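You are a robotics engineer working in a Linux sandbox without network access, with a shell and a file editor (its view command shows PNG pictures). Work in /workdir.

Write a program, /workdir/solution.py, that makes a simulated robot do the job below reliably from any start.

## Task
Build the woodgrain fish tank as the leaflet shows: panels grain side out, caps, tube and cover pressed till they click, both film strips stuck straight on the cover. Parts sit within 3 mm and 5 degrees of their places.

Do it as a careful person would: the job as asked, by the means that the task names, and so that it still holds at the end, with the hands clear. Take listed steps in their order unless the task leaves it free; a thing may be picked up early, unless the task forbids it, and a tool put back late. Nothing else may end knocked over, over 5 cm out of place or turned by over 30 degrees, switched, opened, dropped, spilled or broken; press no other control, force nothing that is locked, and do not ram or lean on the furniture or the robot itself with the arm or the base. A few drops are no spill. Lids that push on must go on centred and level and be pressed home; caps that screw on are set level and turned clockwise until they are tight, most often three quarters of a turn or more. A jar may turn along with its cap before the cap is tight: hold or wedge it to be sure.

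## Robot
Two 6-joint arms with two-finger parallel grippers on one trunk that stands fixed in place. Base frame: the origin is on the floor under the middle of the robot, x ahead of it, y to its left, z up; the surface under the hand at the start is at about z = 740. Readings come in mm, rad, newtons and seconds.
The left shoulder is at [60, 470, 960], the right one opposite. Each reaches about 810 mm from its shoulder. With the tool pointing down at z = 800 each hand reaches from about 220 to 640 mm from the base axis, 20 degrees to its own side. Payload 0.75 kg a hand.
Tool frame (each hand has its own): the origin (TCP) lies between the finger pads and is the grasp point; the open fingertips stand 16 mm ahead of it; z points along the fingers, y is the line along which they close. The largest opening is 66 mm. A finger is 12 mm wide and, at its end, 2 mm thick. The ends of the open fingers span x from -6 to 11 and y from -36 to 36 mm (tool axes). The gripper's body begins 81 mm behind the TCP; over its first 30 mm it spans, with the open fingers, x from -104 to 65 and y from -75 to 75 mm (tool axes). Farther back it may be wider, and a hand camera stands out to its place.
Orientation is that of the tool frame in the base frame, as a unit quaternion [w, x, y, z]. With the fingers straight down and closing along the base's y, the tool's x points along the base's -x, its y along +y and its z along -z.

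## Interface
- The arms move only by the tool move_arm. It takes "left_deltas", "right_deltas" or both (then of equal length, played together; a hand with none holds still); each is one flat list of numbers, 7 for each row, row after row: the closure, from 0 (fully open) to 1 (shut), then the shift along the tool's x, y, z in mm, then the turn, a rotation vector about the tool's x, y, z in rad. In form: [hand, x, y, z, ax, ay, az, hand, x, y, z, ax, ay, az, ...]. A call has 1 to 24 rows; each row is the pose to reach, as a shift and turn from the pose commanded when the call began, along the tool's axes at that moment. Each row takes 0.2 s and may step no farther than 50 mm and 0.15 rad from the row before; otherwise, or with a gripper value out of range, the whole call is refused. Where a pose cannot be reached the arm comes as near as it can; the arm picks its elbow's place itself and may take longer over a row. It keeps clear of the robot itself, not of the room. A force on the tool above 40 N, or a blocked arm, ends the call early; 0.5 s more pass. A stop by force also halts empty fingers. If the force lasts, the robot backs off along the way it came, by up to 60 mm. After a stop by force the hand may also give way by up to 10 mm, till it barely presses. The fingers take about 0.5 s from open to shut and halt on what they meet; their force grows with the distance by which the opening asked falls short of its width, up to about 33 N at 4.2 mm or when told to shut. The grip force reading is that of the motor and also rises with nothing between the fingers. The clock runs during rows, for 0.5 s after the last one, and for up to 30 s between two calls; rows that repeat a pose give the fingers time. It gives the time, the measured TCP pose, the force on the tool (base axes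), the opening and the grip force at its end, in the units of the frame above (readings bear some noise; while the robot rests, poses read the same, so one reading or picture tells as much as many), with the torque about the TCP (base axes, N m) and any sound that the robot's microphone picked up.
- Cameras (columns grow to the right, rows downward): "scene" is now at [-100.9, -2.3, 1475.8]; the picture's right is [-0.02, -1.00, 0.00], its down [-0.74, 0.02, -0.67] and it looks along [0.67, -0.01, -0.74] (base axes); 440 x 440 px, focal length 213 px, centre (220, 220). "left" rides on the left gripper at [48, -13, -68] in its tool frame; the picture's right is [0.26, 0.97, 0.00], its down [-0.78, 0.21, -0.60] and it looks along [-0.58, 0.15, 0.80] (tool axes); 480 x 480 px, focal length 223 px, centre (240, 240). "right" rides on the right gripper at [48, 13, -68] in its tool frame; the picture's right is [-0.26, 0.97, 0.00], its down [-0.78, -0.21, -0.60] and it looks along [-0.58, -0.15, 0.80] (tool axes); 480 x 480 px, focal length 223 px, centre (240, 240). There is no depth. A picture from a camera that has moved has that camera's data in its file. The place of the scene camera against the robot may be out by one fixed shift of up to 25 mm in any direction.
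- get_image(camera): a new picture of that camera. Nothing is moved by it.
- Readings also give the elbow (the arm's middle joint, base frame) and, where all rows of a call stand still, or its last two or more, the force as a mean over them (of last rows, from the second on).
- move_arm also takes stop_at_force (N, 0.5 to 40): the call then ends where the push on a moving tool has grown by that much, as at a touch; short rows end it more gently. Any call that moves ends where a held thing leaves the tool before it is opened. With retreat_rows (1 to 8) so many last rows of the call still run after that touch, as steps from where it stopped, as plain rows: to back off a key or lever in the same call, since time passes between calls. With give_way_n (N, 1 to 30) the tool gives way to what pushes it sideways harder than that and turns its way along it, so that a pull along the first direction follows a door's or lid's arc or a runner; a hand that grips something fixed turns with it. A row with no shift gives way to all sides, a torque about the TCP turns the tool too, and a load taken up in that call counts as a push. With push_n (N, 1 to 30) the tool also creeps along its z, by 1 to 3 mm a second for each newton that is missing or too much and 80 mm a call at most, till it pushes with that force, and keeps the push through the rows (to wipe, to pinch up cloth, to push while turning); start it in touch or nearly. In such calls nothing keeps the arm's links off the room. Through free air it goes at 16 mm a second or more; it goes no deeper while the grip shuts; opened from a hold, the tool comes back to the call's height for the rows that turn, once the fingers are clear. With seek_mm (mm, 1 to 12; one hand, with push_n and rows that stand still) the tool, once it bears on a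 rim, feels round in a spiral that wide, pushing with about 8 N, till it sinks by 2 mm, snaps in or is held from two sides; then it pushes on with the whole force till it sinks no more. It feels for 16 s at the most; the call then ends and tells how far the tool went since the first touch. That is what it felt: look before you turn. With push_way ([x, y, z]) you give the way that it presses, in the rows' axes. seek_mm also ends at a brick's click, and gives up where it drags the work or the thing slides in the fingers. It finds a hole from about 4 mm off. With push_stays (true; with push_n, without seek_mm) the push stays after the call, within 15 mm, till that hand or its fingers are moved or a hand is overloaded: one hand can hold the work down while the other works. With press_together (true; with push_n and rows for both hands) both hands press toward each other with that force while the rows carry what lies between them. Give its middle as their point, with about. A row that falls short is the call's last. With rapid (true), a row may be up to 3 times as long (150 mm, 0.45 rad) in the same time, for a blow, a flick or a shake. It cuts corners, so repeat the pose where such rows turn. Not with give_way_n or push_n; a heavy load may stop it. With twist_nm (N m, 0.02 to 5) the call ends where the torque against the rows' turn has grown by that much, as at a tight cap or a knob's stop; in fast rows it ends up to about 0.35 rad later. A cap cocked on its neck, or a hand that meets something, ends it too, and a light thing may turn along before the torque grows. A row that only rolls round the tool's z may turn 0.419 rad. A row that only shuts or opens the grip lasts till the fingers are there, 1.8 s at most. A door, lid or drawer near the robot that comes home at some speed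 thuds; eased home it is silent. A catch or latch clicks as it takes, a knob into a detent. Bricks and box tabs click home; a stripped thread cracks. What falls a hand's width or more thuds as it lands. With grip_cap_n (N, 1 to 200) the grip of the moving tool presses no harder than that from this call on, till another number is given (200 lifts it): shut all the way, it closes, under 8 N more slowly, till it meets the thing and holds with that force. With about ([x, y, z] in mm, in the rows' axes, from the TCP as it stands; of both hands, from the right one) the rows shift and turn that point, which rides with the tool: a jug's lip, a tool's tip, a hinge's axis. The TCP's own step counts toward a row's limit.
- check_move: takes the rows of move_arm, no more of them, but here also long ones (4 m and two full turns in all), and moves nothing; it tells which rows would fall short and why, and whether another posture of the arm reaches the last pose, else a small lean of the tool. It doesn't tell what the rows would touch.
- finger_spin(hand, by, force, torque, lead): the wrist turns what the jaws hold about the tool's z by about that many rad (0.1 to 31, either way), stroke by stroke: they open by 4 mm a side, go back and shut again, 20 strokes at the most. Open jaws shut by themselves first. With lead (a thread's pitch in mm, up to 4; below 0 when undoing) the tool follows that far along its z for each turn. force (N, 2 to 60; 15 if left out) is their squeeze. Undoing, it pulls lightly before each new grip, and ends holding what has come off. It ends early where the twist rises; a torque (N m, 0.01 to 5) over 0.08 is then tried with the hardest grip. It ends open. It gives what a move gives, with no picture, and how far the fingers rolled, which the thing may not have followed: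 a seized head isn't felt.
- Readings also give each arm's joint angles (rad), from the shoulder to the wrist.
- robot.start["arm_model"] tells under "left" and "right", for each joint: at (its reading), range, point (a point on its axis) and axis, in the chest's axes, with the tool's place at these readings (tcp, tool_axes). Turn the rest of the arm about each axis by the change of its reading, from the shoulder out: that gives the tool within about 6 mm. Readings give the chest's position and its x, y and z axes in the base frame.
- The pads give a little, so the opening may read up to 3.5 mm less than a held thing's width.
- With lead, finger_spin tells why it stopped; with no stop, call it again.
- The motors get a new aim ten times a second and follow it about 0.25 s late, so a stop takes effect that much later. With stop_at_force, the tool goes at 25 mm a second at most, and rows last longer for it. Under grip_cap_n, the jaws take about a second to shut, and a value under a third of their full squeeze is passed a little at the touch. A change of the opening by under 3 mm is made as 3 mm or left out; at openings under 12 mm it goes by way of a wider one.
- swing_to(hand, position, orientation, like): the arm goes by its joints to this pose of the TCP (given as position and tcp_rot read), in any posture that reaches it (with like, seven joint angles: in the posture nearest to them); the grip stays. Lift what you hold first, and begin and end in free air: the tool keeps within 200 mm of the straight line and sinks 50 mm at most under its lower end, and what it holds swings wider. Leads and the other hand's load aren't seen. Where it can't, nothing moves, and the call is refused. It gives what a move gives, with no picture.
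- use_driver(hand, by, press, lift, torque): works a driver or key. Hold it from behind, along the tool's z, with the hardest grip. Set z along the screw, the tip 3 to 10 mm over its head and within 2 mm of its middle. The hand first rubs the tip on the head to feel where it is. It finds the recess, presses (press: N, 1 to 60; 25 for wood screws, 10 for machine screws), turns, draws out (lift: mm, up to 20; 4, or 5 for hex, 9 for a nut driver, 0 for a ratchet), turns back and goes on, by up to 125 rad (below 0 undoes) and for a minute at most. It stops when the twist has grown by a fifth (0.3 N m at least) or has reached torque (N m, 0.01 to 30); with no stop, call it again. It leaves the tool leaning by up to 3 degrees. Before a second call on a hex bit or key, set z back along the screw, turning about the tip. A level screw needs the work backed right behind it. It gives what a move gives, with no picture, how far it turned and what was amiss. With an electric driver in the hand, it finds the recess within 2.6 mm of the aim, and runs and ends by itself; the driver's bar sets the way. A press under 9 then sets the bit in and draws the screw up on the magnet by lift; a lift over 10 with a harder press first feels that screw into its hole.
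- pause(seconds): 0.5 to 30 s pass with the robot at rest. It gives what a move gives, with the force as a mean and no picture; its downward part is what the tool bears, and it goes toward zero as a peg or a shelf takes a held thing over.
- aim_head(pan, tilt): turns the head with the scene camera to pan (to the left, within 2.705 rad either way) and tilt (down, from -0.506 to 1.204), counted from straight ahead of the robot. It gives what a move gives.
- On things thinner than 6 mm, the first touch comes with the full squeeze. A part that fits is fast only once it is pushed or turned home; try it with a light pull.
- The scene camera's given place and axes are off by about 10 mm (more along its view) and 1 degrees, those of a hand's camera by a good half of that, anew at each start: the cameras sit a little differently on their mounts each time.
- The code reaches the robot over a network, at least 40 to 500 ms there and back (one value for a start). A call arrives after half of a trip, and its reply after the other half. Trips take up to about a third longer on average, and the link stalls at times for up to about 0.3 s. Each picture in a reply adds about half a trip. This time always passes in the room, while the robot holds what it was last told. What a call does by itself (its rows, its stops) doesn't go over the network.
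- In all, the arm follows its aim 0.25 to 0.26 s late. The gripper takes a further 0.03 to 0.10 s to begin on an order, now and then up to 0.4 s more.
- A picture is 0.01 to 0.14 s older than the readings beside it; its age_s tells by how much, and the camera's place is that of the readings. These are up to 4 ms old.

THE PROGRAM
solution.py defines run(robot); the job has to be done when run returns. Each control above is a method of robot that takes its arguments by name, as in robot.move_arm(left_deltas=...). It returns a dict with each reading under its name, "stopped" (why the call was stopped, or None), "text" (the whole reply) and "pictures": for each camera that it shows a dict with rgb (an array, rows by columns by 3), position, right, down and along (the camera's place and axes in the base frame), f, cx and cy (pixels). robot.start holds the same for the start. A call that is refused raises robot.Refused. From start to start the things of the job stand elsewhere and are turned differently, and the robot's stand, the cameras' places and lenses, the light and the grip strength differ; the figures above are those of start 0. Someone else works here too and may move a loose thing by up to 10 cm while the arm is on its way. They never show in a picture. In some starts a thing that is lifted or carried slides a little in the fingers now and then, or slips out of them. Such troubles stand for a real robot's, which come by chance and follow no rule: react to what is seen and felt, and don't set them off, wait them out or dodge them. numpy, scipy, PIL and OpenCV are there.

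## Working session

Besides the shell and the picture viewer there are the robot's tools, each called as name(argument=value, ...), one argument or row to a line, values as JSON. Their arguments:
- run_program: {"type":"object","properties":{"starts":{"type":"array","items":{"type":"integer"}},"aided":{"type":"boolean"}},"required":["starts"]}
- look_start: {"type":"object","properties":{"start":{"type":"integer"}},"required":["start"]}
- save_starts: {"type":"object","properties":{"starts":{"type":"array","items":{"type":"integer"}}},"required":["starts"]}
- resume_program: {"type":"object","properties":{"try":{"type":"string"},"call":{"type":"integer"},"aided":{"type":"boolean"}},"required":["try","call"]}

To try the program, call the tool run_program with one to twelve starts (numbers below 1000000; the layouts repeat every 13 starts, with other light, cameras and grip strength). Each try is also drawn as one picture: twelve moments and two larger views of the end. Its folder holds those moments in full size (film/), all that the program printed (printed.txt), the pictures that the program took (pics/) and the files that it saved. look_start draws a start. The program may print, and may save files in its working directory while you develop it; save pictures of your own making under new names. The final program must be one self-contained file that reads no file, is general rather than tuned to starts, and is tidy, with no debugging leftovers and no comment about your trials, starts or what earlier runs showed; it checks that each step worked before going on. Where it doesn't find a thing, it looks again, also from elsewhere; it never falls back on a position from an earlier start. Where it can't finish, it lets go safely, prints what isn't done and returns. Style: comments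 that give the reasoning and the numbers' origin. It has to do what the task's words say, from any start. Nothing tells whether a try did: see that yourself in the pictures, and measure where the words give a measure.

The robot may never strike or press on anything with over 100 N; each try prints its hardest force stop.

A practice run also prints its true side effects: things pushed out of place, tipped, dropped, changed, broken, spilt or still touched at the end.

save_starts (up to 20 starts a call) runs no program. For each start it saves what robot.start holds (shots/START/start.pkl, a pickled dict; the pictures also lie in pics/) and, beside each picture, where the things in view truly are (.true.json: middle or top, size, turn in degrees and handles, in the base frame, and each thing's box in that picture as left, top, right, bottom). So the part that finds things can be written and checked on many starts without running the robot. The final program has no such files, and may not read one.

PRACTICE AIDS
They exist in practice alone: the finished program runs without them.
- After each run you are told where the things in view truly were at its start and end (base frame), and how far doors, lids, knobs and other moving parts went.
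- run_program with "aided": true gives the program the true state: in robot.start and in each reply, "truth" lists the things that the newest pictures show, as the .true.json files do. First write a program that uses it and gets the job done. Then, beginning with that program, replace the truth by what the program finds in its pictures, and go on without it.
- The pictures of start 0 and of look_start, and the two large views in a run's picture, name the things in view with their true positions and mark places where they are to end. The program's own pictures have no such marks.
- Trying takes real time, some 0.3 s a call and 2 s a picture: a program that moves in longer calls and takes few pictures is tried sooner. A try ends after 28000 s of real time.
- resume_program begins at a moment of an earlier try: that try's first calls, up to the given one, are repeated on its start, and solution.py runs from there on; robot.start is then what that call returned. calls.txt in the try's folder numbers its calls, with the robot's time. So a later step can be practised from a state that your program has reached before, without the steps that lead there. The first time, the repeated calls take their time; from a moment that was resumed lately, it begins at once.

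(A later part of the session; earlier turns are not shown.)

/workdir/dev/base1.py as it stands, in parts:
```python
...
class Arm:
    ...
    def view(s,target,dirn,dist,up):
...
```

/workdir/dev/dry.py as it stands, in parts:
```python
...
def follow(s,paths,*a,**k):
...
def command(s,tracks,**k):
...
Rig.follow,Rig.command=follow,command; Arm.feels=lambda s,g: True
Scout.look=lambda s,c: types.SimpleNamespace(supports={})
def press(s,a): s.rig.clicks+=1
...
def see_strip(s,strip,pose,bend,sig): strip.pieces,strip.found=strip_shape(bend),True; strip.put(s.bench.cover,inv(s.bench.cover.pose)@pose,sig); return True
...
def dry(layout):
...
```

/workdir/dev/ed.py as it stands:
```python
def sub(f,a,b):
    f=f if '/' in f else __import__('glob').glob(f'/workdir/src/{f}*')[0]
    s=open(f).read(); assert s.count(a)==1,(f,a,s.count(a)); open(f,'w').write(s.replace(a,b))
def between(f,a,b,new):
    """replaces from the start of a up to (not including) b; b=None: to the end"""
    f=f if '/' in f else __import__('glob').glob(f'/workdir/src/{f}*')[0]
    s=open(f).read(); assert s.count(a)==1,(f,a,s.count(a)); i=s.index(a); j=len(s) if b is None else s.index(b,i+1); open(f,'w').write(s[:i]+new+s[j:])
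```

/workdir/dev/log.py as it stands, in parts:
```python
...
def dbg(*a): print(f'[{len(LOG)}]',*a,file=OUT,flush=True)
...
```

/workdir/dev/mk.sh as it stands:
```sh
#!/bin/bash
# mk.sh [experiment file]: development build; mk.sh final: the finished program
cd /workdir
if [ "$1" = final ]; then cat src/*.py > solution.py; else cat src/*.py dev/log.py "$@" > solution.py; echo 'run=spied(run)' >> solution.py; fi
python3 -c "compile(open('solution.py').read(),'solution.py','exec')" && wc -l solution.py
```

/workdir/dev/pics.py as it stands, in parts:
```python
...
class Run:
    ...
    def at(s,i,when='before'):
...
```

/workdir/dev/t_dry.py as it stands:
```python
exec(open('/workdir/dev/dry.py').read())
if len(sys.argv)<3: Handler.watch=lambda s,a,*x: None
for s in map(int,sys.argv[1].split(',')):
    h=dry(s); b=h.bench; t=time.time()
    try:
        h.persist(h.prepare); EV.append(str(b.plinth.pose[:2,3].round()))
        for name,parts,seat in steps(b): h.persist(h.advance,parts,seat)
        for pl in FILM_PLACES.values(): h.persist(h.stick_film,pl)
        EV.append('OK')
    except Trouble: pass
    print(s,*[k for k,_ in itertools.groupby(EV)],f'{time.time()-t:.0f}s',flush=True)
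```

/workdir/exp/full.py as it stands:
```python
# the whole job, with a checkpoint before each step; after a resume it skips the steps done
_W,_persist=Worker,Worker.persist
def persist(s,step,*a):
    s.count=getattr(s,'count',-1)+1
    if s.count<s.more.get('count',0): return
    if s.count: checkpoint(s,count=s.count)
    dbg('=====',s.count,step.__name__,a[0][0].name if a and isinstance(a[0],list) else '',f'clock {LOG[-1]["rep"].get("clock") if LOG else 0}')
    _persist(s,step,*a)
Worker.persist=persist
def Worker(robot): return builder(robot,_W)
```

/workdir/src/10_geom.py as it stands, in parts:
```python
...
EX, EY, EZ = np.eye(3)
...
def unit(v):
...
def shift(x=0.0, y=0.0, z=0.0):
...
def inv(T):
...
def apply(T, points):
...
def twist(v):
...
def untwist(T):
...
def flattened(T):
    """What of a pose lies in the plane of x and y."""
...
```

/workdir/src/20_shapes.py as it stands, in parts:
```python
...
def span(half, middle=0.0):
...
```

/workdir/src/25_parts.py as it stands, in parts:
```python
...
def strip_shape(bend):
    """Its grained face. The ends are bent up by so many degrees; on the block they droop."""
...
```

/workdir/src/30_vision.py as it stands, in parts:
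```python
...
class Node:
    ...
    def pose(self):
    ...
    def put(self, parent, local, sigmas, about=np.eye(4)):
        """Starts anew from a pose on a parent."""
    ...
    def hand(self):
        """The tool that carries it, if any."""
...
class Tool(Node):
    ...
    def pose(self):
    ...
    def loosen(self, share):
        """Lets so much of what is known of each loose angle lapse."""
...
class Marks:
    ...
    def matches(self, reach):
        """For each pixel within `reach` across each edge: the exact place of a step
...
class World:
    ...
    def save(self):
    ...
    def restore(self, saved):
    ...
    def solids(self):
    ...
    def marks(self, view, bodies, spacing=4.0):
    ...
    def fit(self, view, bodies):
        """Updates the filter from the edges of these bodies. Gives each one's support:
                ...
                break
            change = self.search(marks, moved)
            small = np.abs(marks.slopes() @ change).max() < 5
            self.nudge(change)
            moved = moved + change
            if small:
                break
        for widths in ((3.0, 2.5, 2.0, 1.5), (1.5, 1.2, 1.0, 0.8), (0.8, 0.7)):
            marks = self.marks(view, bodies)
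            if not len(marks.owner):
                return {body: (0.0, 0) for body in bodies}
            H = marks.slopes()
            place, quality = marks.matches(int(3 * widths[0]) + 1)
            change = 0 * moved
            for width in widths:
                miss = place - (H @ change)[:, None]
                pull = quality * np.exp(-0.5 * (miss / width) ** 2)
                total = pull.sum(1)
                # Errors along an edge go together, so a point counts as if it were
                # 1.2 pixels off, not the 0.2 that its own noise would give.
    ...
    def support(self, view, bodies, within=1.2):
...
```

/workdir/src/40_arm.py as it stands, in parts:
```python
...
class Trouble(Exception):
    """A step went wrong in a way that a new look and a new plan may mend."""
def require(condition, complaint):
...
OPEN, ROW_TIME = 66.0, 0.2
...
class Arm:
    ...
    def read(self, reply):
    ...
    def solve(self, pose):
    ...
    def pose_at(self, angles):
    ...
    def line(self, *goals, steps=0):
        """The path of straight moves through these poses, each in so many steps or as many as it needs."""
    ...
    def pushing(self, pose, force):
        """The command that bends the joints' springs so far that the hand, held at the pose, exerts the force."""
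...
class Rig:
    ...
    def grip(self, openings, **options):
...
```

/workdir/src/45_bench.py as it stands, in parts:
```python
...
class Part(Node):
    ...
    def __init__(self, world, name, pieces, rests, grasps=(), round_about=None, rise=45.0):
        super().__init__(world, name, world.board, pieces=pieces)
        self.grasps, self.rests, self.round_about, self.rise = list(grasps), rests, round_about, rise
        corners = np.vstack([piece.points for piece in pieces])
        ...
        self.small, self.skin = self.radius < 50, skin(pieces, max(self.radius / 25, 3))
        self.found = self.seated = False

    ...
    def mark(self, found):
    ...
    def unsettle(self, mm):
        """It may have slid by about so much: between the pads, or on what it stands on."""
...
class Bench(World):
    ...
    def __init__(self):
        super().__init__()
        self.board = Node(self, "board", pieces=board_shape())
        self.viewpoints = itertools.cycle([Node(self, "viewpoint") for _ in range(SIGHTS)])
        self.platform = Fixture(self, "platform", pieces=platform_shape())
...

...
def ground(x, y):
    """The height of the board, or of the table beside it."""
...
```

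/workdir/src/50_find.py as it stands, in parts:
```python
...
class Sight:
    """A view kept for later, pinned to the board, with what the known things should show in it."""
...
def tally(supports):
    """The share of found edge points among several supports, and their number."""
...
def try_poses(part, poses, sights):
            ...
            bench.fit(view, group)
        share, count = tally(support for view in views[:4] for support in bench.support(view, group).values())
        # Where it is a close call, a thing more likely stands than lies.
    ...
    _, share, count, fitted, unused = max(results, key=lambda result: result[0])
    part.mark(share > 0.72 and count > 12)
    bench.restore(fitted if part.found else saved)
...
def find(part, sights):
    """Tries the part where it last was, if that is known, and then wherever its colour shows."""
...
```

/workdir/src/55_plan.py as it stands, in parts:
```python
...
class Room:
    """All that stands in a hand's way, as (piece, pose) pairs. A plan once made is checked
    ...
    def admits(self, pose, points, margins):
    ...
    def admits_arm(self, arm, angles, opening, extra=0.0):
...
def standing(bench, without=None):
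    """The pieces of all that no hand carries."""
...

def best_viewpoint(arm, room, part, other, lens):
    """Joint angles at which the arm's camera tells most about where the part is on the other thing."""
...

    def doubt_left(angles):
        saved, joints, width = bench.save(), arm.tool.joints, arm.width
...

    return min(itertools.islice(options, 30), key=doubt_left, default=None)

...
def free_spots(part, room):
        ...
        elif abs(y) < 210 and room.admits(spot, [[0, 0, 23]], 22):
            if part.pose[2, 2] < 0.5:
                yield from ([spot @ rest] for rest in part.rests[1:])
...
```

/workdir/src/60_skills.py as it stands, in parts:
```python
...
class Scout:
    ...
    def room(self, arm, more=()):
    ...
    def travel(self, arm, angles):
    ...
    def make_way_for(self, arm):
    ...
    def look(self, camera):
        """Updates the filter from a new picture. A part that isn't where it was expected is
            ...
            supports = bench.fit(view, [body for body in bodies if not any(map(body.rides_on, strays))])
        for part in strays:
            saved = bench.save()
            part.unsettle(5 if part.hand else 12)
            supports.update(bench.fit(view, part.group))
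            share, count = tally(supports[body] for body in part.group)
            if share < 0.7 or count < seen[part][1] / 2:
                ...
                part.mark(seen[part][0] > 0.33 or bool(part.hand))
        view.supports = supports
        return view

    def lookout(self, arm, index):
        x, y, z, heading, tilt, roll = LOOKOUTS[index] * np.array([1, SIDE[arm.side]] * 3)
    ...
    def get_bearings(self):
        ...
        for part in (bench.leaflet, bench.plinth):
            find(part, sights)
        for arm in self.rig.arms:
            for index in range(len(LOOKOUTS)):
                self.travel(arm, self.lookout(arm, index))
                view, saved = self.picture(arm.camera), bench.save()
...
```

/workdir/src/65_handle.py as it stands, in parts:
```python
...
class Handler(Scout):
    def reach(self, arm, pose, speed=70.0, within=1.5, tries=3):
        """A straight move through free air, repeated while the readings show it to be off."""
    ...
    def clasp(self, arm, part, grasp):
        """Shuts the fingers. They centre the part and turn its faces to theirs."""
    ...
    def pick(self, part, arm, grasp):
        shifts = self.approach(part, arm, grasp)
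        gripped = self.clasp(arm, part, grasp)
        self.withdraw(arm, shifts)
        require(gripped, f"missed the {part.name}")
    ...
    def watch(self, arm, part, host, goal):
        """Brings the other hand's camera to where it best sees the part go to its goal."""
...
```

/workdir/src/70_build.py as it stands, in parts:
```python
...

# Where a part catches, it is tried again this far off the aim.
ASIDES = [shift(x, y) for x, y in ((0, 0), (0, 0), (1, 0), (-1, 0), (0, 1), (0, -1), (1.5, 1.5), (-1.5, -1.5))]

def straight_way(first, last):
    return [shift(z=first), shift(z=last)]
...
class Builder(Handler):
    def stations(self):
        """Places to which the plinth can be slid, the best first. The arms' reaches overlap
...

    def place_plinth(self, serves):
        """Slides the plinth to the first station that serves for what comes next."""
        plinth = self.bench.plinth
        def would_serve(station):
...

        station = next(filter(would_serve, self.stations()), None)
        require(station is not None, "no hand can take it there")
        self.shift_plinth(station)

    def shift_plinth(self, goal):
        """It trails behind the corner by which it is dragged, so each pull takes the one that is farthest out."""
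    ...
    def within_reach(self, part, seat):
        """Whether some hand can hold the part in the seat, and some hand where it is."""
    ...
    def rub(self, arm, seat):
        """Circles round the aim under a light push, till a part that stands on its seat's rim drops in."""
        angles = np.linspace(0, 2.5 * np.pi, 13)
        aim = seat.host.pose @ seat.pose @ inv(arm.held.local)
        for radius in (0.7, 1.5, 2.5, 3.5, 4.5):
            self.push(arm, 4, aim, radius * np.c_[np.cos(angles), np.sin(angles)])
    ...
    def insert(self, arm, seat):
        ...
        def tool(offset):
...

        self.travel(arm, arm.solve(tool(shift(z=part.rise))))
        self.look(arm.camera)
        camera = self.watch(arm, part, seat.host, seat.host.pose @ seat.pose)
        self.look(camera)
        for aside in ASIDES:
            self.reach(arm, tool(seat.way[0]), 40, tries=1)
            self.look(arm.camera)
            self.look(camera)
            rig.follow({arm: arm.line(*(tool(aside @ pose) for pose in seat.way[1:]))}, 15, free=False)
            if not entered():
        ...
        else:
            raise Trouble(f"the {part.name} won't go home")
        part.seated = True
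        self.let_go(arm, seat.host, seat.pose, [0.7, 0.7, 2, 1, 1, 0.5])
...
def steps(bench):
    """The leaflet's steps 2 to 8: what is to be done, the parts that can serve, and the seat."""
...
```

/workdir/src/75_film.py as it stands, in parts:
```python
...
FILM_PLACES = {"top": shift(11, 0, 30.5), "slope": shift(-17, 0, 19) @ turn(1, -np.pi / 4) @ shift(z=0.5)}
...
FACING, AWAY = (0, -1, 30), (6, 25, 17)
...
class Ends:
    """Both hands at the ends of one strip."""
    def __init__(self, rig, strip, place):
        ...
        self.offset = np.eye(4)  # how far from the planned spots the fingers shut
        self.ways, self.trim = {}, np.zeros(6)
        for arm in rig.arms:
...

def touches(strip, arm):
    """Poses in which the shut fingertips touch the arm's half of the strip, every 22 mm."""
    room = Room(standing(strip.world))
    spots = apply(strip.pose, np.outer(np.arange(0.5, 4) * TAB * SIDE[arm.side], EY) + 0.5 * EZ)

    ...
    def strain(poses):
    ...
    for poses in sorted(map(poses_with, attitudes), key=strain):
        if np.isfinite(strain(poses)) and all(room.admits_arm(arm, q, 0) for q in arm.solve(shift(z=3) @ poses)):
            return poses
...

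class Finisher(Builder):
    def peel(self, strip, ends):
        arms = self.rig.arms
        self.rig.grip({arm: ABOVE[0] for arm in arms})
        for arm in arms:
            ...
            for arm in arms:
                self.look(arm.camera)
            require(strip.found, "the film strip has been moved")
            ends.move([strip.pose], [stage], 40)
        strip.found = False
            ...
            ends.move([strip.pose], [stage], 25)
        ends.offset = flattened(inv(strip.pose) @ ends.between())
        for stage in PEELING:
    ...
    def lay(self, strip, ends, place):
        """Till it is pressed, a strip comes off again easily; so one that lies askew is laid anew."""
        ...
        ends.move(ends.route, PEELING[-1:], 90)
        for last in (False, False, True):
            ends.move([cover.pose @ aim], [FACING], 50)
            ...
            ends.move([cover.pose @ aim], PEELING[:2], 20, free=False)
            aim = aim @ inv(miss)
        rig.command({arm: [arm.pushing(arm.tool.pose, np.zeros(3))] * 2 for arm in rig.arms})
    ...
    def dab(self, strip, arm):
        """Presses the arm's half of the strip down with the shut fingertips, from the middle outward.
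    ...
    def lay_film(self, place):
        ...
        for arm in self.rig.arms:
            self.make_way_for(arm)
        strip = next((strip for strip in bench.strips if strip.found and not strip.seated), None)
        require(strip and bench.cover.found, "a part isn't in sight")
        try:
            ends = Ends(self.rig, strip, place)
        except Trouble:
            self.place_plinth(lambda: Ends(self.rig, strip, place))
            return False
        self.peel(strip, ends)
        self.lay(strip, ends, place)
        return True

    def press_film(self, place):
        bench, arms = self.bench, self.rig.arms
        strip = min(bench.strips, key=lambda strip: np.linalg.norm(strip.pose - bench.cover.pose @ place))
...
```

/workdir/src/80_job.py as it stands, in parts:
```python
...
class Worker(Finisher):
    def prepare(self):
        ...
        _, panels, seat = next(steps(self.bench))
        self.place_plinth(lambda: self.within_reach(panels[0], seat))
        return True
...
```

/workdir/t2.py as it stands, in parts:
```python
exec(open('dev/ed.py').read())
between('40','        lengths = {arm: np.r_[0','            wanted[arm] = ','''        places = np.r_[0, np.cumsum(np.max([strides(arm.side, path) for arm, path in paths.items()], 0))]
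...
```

```bash
cd /workdir && python3 - <<'E'
exec(open('dev/ed.py').read())
# viewpoints as a generator of their own
between('55','def best_viewpoint','    def doubt_left','''def viewpoints(arm, room, focus, farthest):
    """Joint angles, drawn at random, at which the arm's camera has a point in view."""
    count = 4000
    draw = functools.partial(arm.tool.world.random.uniform, size=count)
    poses = np.tile(np.eye(4), (count, 1, 1))
    poses[:, :3, :3] = Rotation.from_euler("ZYX", np.c_[draw(-3.2, 3.2), draw(2.2, 3.6), draw(-0.7, 0.7)]).as_matrix()
    # The fingers leave the upper half of the picture free.
    spots = unit(np.c_[draw(-0.3, 0.3), draw(-0.6, 0), np.ones(count)]) * draw(130, farthest)[:, None]
    poses[:, :3, 3] = focus - np.einsum("nij,nj->ni", poses[:, :3, :3], apply(arm.camera.local, spots))
    options = arm.solve(poses)
    return list(itertools.islice((q for q in options[arm.strain(options) < 1] if room.admits_arm(arm, q, OPEN, 25)), 30))


def best_viewpoint(arm, room, part, other, lens):
    """Joint angles at which the arm's camera tells most about where the part is on the other thing."""
    bench = part.world

''')
sub('55','''    return min(itertools.islice(options, 30), key=doubt_left, default=None)''','''    return min(viewpoints(arm, room, apply(part.pose, part.middle) - 15 * EZ, 300), key=doubt_left, default=None)''')

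between('60','        for part in strays:','        view.supports','''        for part in strays:
            share, count = seen[part]
            # Poor light may explain half of the edges missing; whether a hand still has it, the fingers tell.
            part.mark(self.seek_nearby(part, view, count) or share > 0.33 or bool(part.hand))
''')
sub('60','''    def lookout(self''','''    def seek_nearby(self, part, view, expected):
        """Tells whether the view shows the part a little way off, and if so puts it there."""
        bench, saved = self.bench, self.bench.save()
        part.unsettle(4 if part.hand else 12)
        fingers = [finger for arm in self.rig.arms if arm.held is part for finger in arm.fingers]
        if part.hand:
            part.hand.loosen(1)
        supports = bench.fit(view, part.group + fingers)
        share, count = tally(supports[body] for body in part.group)
        if share > 0.7 and count > expected / 2:
            return True
        bench.restore(saved)
        return False

    def inspect(self, part, arm):
        """Finds a part anew in close views from three sides; one view can't tell how a cap lies."""
        focus, ways, sights = apply(part.pose, part.middle), [], []

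        def way(angles):
            return unit(apply(arm.pose_at(angles), arm.camera.local[:3, 3]) - focus)

        self.rig.grip({arm: OPEN})
        open_view = Room(standing(self.bench, part))
        options = [q for q in viewpoints(arm, self.room(arm), focus, 170 + part.radius)
                   if open_view.admits(shift(*focus), np.outer(np.arange(15, 130, 5), way(q)), 4)]
        require(options, "no place to look from")
        for _ in range(3):
            angles = min(options, key=lambda q: max((way(q) @ other for other in ways), default=-way(q)[2]))
            ways.append(way(angles))
            self.travel(arm, angles)
            part.mark(False)
            sights.append(Sight(self.bench, self.look(arm.camera)))
        find(part, sights)

    def lookout(self''')
sub('60','''        view.supports = supports
        return view
''','''        view.supports = bench.support(view, bodies) if strays else supports
        return view
''')
sub('65','''            self.look(arm.camera)
            shifts = way()
''','''            share, _ = self.look(arm.camera).supports[part]
            if part.small and share < 0.85 and not part.inspected:
                self.inspect(part, arm)
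                raise Trouble(f"the {part.name} needed a closer look")
            shifts = way()
''')
sub('60','''        find(part, sights)

    def lookout''','''        find(part, sights)
        part.inspected = True

    def lookout''')
sub('45','self.found = self.seated = False','self.found = self.inspected = self.seated = False')
sub('65','''        gripped = self.clasp(arm, part, grasp)
''','''        gripped, part.inspected = self.clasp(arm, part, grasp), False
''')
E
cat > /tmp/u.py <<'E'
# how well do finer scores tell standing from lying in the survey's views?
exec(open('/workdir/dev/pics.py').read())
def fine(b,v,p):
    m=b.marks(v,[p],1.5)
    if not len(m.owner): return np.zeros(0)
    pl,q=m.matches(2); return (np.exp(-.5*(pl/.5)**2)*(q>.3)).max(1)
for s in map(int,sys.argv[1:]):
    R=Run(f'026_start{s}'); b=R.b; S=[]
    for i in [p for p in R.pics if 3<p<30]:
        v=R.at(i,'after'); v.cam=inv(b.board.pose)@v.camera.pose; v.hands=[(pc,inv(v.camera.pose)@x.pose) for x in b.solids() if x.hand for pc in x.pieces]; S.append(v)
    R.at(min(p for p in R.pics if p>29)); VP=[n for n in b.nodes if n.name=='viewpoint']
    for v in S: v.camera=min(VP,key=lambda n:np.abs(n.local-v.cam).sum())
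    for p in b.caps:
        c=apply(p.local,p.middle); fl=float(ground(*c[:2])); sv=b.save(); out=[]
        V=sorted(S,key=lambda v:-len(b.marks(v,[p]).owner))[:4]
        for r in p.rests:
            b.restore(sv); m=apply(r,p.middle); pose=shift(c[0]-m[0],c[1]-m[1],fl)@r
            p.put(b.board,pose,[3,3,.7,.5,.5,20],inv(pose)@shift(*apply(pose,p.middle)))
            for v in V: b.fit(v,[p])
            out.append((tally(b.support(v,[p])[p] for v in V)[0],np.concatenate([fine(b,v,p) for v in V]).mean()))
        b.restore(sv); out=np.array(out); print(s,c[:2].round(),'%.2f/%.2f fine %.2f/%.2f'%(out[0,0],out[1:,0].max(),out[0,1],out[1:,1].max()),end=' | ')
    print()
E
python3 /tmp/u.py 39 40 41 & python3 /tmp/u.py 42 43 44 > /tmp/o; wait; cat /tmp/o
```

```text
39 [-127.  111.] 0.90/0.54 fine 0.75/0.31 | 39 [ -71. -146.] 1.00/0.62 fine 0.81/0.40 | 39 [-101. -188.] 0.97/0.73 fine 0.79/0.36 | 39 [ 251. -269.] 0.83/0.84 fine 0.78/0.57 | 
40 [-128. -104.] 1.00/0.63 fine 0.86/0.38 | 40 [ -74. -174.] 0.95/0.67 fine 0.66/0.42 | 40 [ -40. -179.] 0.97/0.68 fine 0.80/0.38 | 40 [  87. -158.] 1.00/0.80 fine 0.87/0.48 | 
41 [ -86. -133.] 1.00/0.68 fine 0.88/0.42 | 41 [ -30. -152.] 1.00/0.71 fine 0.85/0.49 | 41 [ -81. -177.] 1.00/0.63 fine 0.77/0.39 | 41 [-79. 141.] 1.00/0.83 fine 0.88/0.46 | 
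42 [  97. -174.] 1.00/0.77 fine 0.91/0.45 | 42 [  24. -218.] 0.96/0.52 fine 0.80/0.34 | 42 [  66. -139.] 0.97/0.83 fine 0.83/0.43 | 42 [0. 0.] 0.00/0.00 fine 0.00/0.00 | 
43 [-109.  -91.] 0.98/0.62 fine 0.87/0.34 | 43 [ 105. -168.] 0.96/0.70 fine 0.90/0.45 | 43 [ 142. -146.] 0.98/0.76 fine 0.89/0.47 | 43 [ -12. -165.] 0.98/0.78 fine 0.90/0.42 | 
44 [-122. -189.] 1.00/0.68 fine 0.92/0.38 | 44 [ 144. -148.] 1.00/0.67 fine 0.88/0.47 | 44 [ 163. -201.] 0.79/0.78 fine 0.77/0.52 | 44 [ 188. -232.] 0.58/0.90 fine 0.32/0.82 | 
```

```bash
cd /workdir && python3 - <<'E'
exec(open('dev/ed.py').read())
sub('30','''        marks = self.marks(view, bodies)
        if not len(marks.owner):
            return {body: (0.0, 0) for body in bodies}
        place, quality = marks.matches(int(within) + 1)''','''        marks = self.marks(view, bodies, within / 0.3)
        if not len(marks.owner):
            return {body: (0.0, 0) for body in bodies}
        place, quality = marks.matches(int(within) + 1)''')
between('50','        share, count = tally(support for view in views[:4]','    part.mark(share > 0.72','''        # Only edges that fit to half a pixel tell similar poses apart; in doubt, a thing rather stands than lies.
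        (close, _), (share, count) = (tally(support for view in views[:4] for support in bench.support(view, group, within).values())
                                      for within in (0.55, 1.2))
        results.append((close + 0.05 * pose[2, 2], share, count, bench.save(), views[4:]))
    _, share, count, fitted, unused = max(results, key=lambda result: result[0])
''')
sub('65','share < 0.85','share < 0.8')
E
python3 dev/ov.py 026_start44 2 560 306 235:right:110
```

```text
(no output)
```

View /workdir/v/a.png

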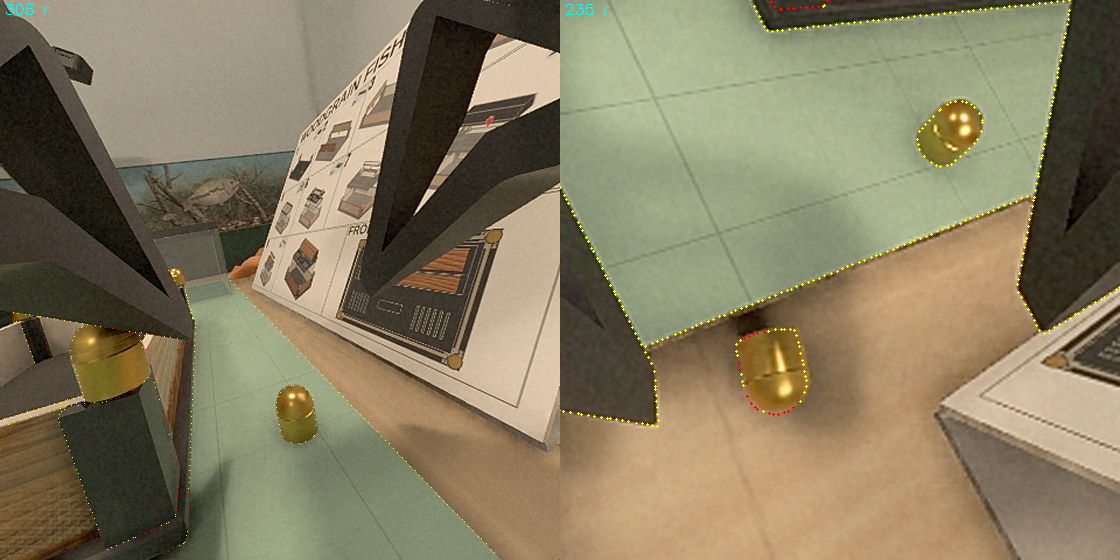

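```bash
cd /workdir && python3 - <<'E'
exec(open('dev/ed.py').read())
between('70','# Where a part catches','def straight_way','''
''')
sub('70','''        station = next(filter(would_serve, self.stations()), None)
        require(station is not None, "no hand can take it there")
        self.shift_plinth(station)
''','''        # A slide ends up to 10 mm off, so it had better serve a little way round, too.
        for miss in (10, 5, 0):
            for station in self.stations():
                if all(would_serve(station @ shift(*aside)) for aside in set(itertools.product(span(miss), span(miss)))):
                    return self.shift_plinth(station)
        raise Trouble("no hand can take it there")
''')
sub('70','''        self.travel(arm, arm.solve(tool(shift(z=part.rise))))
        self.look(arm.camera)
        camera = self.watch(arm, part, seat.host, seat.host.pose @ seat.pose)
        self.look(camera)
        for aside in ASIDES:
            self.reach(arm, tool(seat.way[0]), 40, tries=1)
            self.look(arm.camera)
            self.look(camera)
''','''        self.make_way_for(arm)
        self.travel(arm, arm.solve(tool(shift(z=part.rise))))
        self.look(arm.camera)
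        camera = self.watch(arm, part, seat.host, seat.host.pose @ seat.pose)
        self.look(camera)
        # Where it catches, it is tried again about a millimetre off the aim.
        for aside in (shift(*self.bench.random.normal(0, mm, 2)) for mm in (0, 0.3, 0.8)):
            self.reach(arm, tool(seat.way[0]), 40, tries=1)
            self.look(arm.camera)
            self.look(camera)
            require(seat.host.found, "the work has been moved")
            require(Room(standing(self.bench), 0).admits_arm(arm, arm.solve(tool(shift(z=2))), arm.width),
                    f"the {part.name} has turned in the fingers")
''')
sub('70','''        else:
            raise Trouble(f"the {part.name} won't go home")''','''        else:
            part.unsettle(3)
            raise Trouble(f"the {part.name} won't go home")''')
sub('70','(0.7, 1.5, 2.5, 3.5, 4.5)','(1.2, 2.4, 3.6, 4.8, 6)')
sub('70','''        """Circles round the aim under a light push, till a part that stands on its seat's rim drops in."""''',
'''        """Circles round the aim under a light push, till a part that stands on its seat's rim drops in.
        The soft arm takes up most of these circles; the part goes round by a millimetre or two."""''')
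sub('55','if part.pose[2, 2] < 0.5:','if part.hand or part.pose[2, 2] < 0.5:')

sub('75','''def touches(strip, arm):
    """Poses in which the shut fingertips touch the arm's half of the strip, every 22 mm."""
    room = Room(standing(strip.world))
''','''def touches(strip, arm, room):
    """Poses in which the shut fingertips touch the arm's half of the strip, every 22 mm."""
''')
sub('75','''if np.isfinite(strain(poses)) and all(room.admits_arm(arm, q, 0) for q in arm.solve(shift(z=3) @ poses)):''',
'''if all(room.admits_arm(arm, q, 0) for z in (25, 3) for q in arm.solve(shift(z=z) @ poses)):''')
sub('75','touches(strip, arm)\n','touches(strip, arm, self.room(arm))\n')
sub('75','for last in (False, False, True):','for last in (False, False, False, True):')
between('75','            aim = aim @ inv(miss)','    def dab','''            aim = aim @ twist(-untwist(miss) / 2)  # about half of a miss is chance
        rig.command({arm: [arm.pushing(arm.tool.pose, np.zeros(3))] * 2 for arm in rig.arms})
        strip.seated = True

    def release(self, strip, ends, arm):
        """Opens a little and draws the lower finger out from under the strip's end."""
        self.rig.grip({arm: AWAY[0]})
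        away = arm.tool.pose @ inv(ends.pose(arm, (0, 0, 0))) @ ends.pose(arm, AWAY)
        self.rig.follow({arm: arm.line(away)}, 20, free=False)
        ends.holding.remove(arm)

''')
between('75','        try:\n            ends = Ends(self.rig',None,'''        try:
            self.ends = Ends(self.rig, strip, place)
        except Trouble:
            self.place_plinth(lambda: Ends(self.rig, strip, place))
            return False
        self.peel(strip, self.ends)
        self.lay(strip, self.ends, place)
        return True

    def press_film(self, place):
        """The glue clings to a finger that is drawn out, and would drag the strip along. So one hand
        holds on while the other lets go and presses its half down."""
        ends, strip, arms = self.ends, self.ends.strip, self.rig.arms
        for arm in arms:
            if arm in ends.holding:
                self.release(strip, ends, arm)
            if not ends.holding:
                self.make_way_for(arm)
            self.dab(strip, arm)
        self.rig.grip({arm: OPEN for arm in arms})
        self.bench.plinth.unsettle(1)
        require(self.see_strip(strip, self.bench.cover.pose @ place, 0, [2, 2, 0.2, 0.1, 0.3, 1]), "the film strip doesn't lie flat")
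        return True
''')
sub('75','''        self.ways, self.trim = {}, np.zeros(6)''','''        self.strip, self.holding, self.ways, self.trim = strip, set(), {}, np.zeros(6)''')
sub('75','''        ends.offset = flattened(inv(strip.pose) @ ends.between())''','''        ends.offset, ends.holding = flattened(inv(strip.pose) @ ends.between()), set(arms)''')
sub('75','''class Finisher(Builder):
''','''class Finisher(Builder):
    ends = None  # the hands' hold on the strip in work

''')
s=open('dev/t_dry.py').read().replace("h.persist(h.stick_film,pl)","h.persist(h.lay_film,pl); h.persist(h.press_film,pl)"); open('dev/t_dry.py','w').write(s)
sub('dev/dry.py','supports={}','supports=collections.defaultdict(lambda:(1,50))')
E
cat > /tmp/u.py <<'E'
exec(open('/workdir/dev/dry.py').read())
h=at('026_start44/ck279.pkl',Worker); b=h.bench; name,parts,seat=list(steps(b))[7]; p=[c for c in parts if not c.seated][0]
print(b.leaflet.pose[:3,3],b.plinth.pose[:3,3],p.pose[:3,3]); L=b.plinth.local
for st in list(h.stations()):
    b.plinth.local=inv(b.board.pose)@st; print(*st[:2,3].round().astype(int),'+' if h.within_reach(p,seat) else '-',end=' | ')
E
python3 /tmp/u.py; echo; (python3 dev/t_dry.py 1,3 & python3 dev/t_dry.py 4,0; wait)
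```

```text
[768.9 141.2 740. ] [458.5  32.8 749.7] [581.9 -40.4 749.3]
458 33 - | 457 30 - | 472 31 - | 457 45 + | 472 46 - | 487 31 - | 457 60 + | 487 46 - | 472 61 + | 487 61 - | 456 75 + | 471 76 + | 486 76 + | 456 90 + | 471 91 + | 486 91 + | 501 91 + | 
4 slide [461.  58.] panL capL capR tanL hooR tubR covR film !no way to press the film strip down 5s
1 slide [507.  29.] panL >ho panL capL capR tanL hooR tubR covR film !no way to press the film strip down 10s
0 slide [461.  14.] panL >ho panL capL capR tanL hooR tubR covR film !no way to press the film strip down 10s
3 slide [496.  -1.] panL >ho panL capL capR tanL hooR tubR covR film !no way to press the film strip down 10s
```

```bash
cd /workdir && cat > /tmp/u.py <<'E'
exec(open('/workdir/dev/dry.py').read())
for s in (40,41,42,43):
  f=[l for l in open(f'runs/026_start{s}/dbg.txt') if '14 lay_film' in l][0]; n=f[1:f.index(']')]
  for pl in FILM_PLACES.values():
    h=at(f'026_start{s}/ck{n}.pkl',Worker); b=h.bench
    h.persist(h.lay_film,pl); out=[]
    for arm in h.rig.arms:
        try: touches(h.ends.strip,arm,h.room(arm)); out.append('ok')
        except Trouble: out.append('no')
        try: touches(h.ends.strip,arm,Room(standing(b))); out.append('(ok)')
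        except Trouble: out.append('(no)')
    print(s,list(h.ends.ways.values()),out,[a.tool.pose[:3,3] for a in h.rig.arms])
E
python3 /tmp/u.py
```

```text
40 [(0, 180), (0, 0)] ['no', '(no)', 'no', '(no)'] [array([548.8, 110. , 927. ]), array([546.8, -86.4, 926.7])]
40 [(0, 180), (0, 0)] ['ok', '(ok)', 'ok', '(ok)'] [array([510.5, 110.4, 911.5]), array([508.5, -86. , 911.3])]
41 [(0, 180), (0, 0)] ['no', '(no)', 'no', '(no)'] [array([497. , 124.3, 925.2]), array([497. , -72.2, 924.9])]
41 [(0, 180), (0, 0)] ['ok', '(ok)', 'ok', '(ok)'] [array([458.7, 124.4, 909.8]), array([458.7, -72.2, 909.6])]
42 [(0, 180), (0, 0)] ['no', '(no)', 'no', '(no)'] [array([548.3,  99.1, 929.5]), array([552.1, -97.3, 928.9])]
42 [(0, 180), (0, 0)] ['ok', '(ok)', 'ok', '(ok)'] [array([510.1,  98.4, 914. ]), array([513.9, -98. , 913.4])]
43 [(0, 180), (-10, 0)] ['no', '(no)', 'no', '(no)'] [array([497.9, 154.8, 927.7]), array([498.8, -41.5, 927.8])]
43 [(0, 180), (-10, 0)] ['no', '(no)', 'no', '(no)'] [array([459.8, 154.2, 912. ]), array([461.3, -42.1, 910.9])]
```

```bash
cd /workdir && python3 - <<'E'
exec(open('dev/ed.py').read())
sub('75','''        strip.seated = True
''','''        strip.pieces, strip.seated = strip_shape(0), True
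''')
E
(python3 dev/t_dry.py 1,3,6,7,8,9,10 & python3 dev/t_dry.py 4,0,2,11,12,5; wait)
```

```text
4 slide [461.  58.] panL capL capR tanL hooR tubR covR film OK 6s
1 slide [507.  29.] panL >ho panL capL capR tanL hooR tubR covR film OK 9s
0 slide [461.  14.] panL >ho panL capL capR tanL hooR tubR covR film OK 10s
3 slide [496.  -1.] panL >ho panL capL capR tanL hooR tubR covR film !no room for a hand at the film strip's end slide film OK 11s
2 slide [462.  28.] panL >ho panL capL capR capL capR tanL hooR tubR covR film OK 11s
6 slide [496.  -1.] panL >ho panL capL capR tanL hooR >set hooR tubR covR film !no room for a hand at the film strip's end slide film OK 12s
11 slide [462.  28.] panL >ho panL capL capR tanL hooR >set hooR tubR covR film OK 13s
7 slide [461.  29.] panL >ho panL capL capR tanL hooR tubR covR film OK 10s
12 slide [496.   0.] panL >ho panL capL capR tanL hooR tubR covR film !no room for a hand at the film strip's end slide film OK 10s
8 slide [511.  30.] panL >ho panL capL capR tanL hooR tubR covR film OK 9s
9 slide [461.  11.] panL >ho panL capL capR slide capR tanL hooR tubR covR film OK 14s
10 slide [462.  12.] panL >ho panL capL capR tanL hooR tubR covR film OK 11s
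5 slide [464.  11.] panL >ho panL capL capR >set capL >set capL slide capR tanL hooR tubR covR film OK 126s
```

```bash
cd /workdir && python3 - <<'E'
exec(open('dev/ed.py').read())
sub('70','''    def place_plinth(self, serves):
        """Slides the plinth to the first station that serves for what comes next."""''','''    def place_plinth(self, serves, misses=(10, 5, 0)):
        """Slides the plinth to the first station that serves for what comes next, if possible
        even where the slide ends as far off as it may (mm)."""''')
sub('70','''        # A slide ends up to 10 mm off, so it had better serve a little way round, too.
        for miss in (10, 5, 0):''','''        for miss in misses:''')
sub('80','self.within_reach(panels[0], seat))','self.within_reach(panels[0], seat), [0])')
E
dev/mk.sh exp/full.py; rm -rf runs/00[2-8]* runs/01[1-5]* runs/019* runs/02[0-4]*
```

```text
2378 solution.py
```

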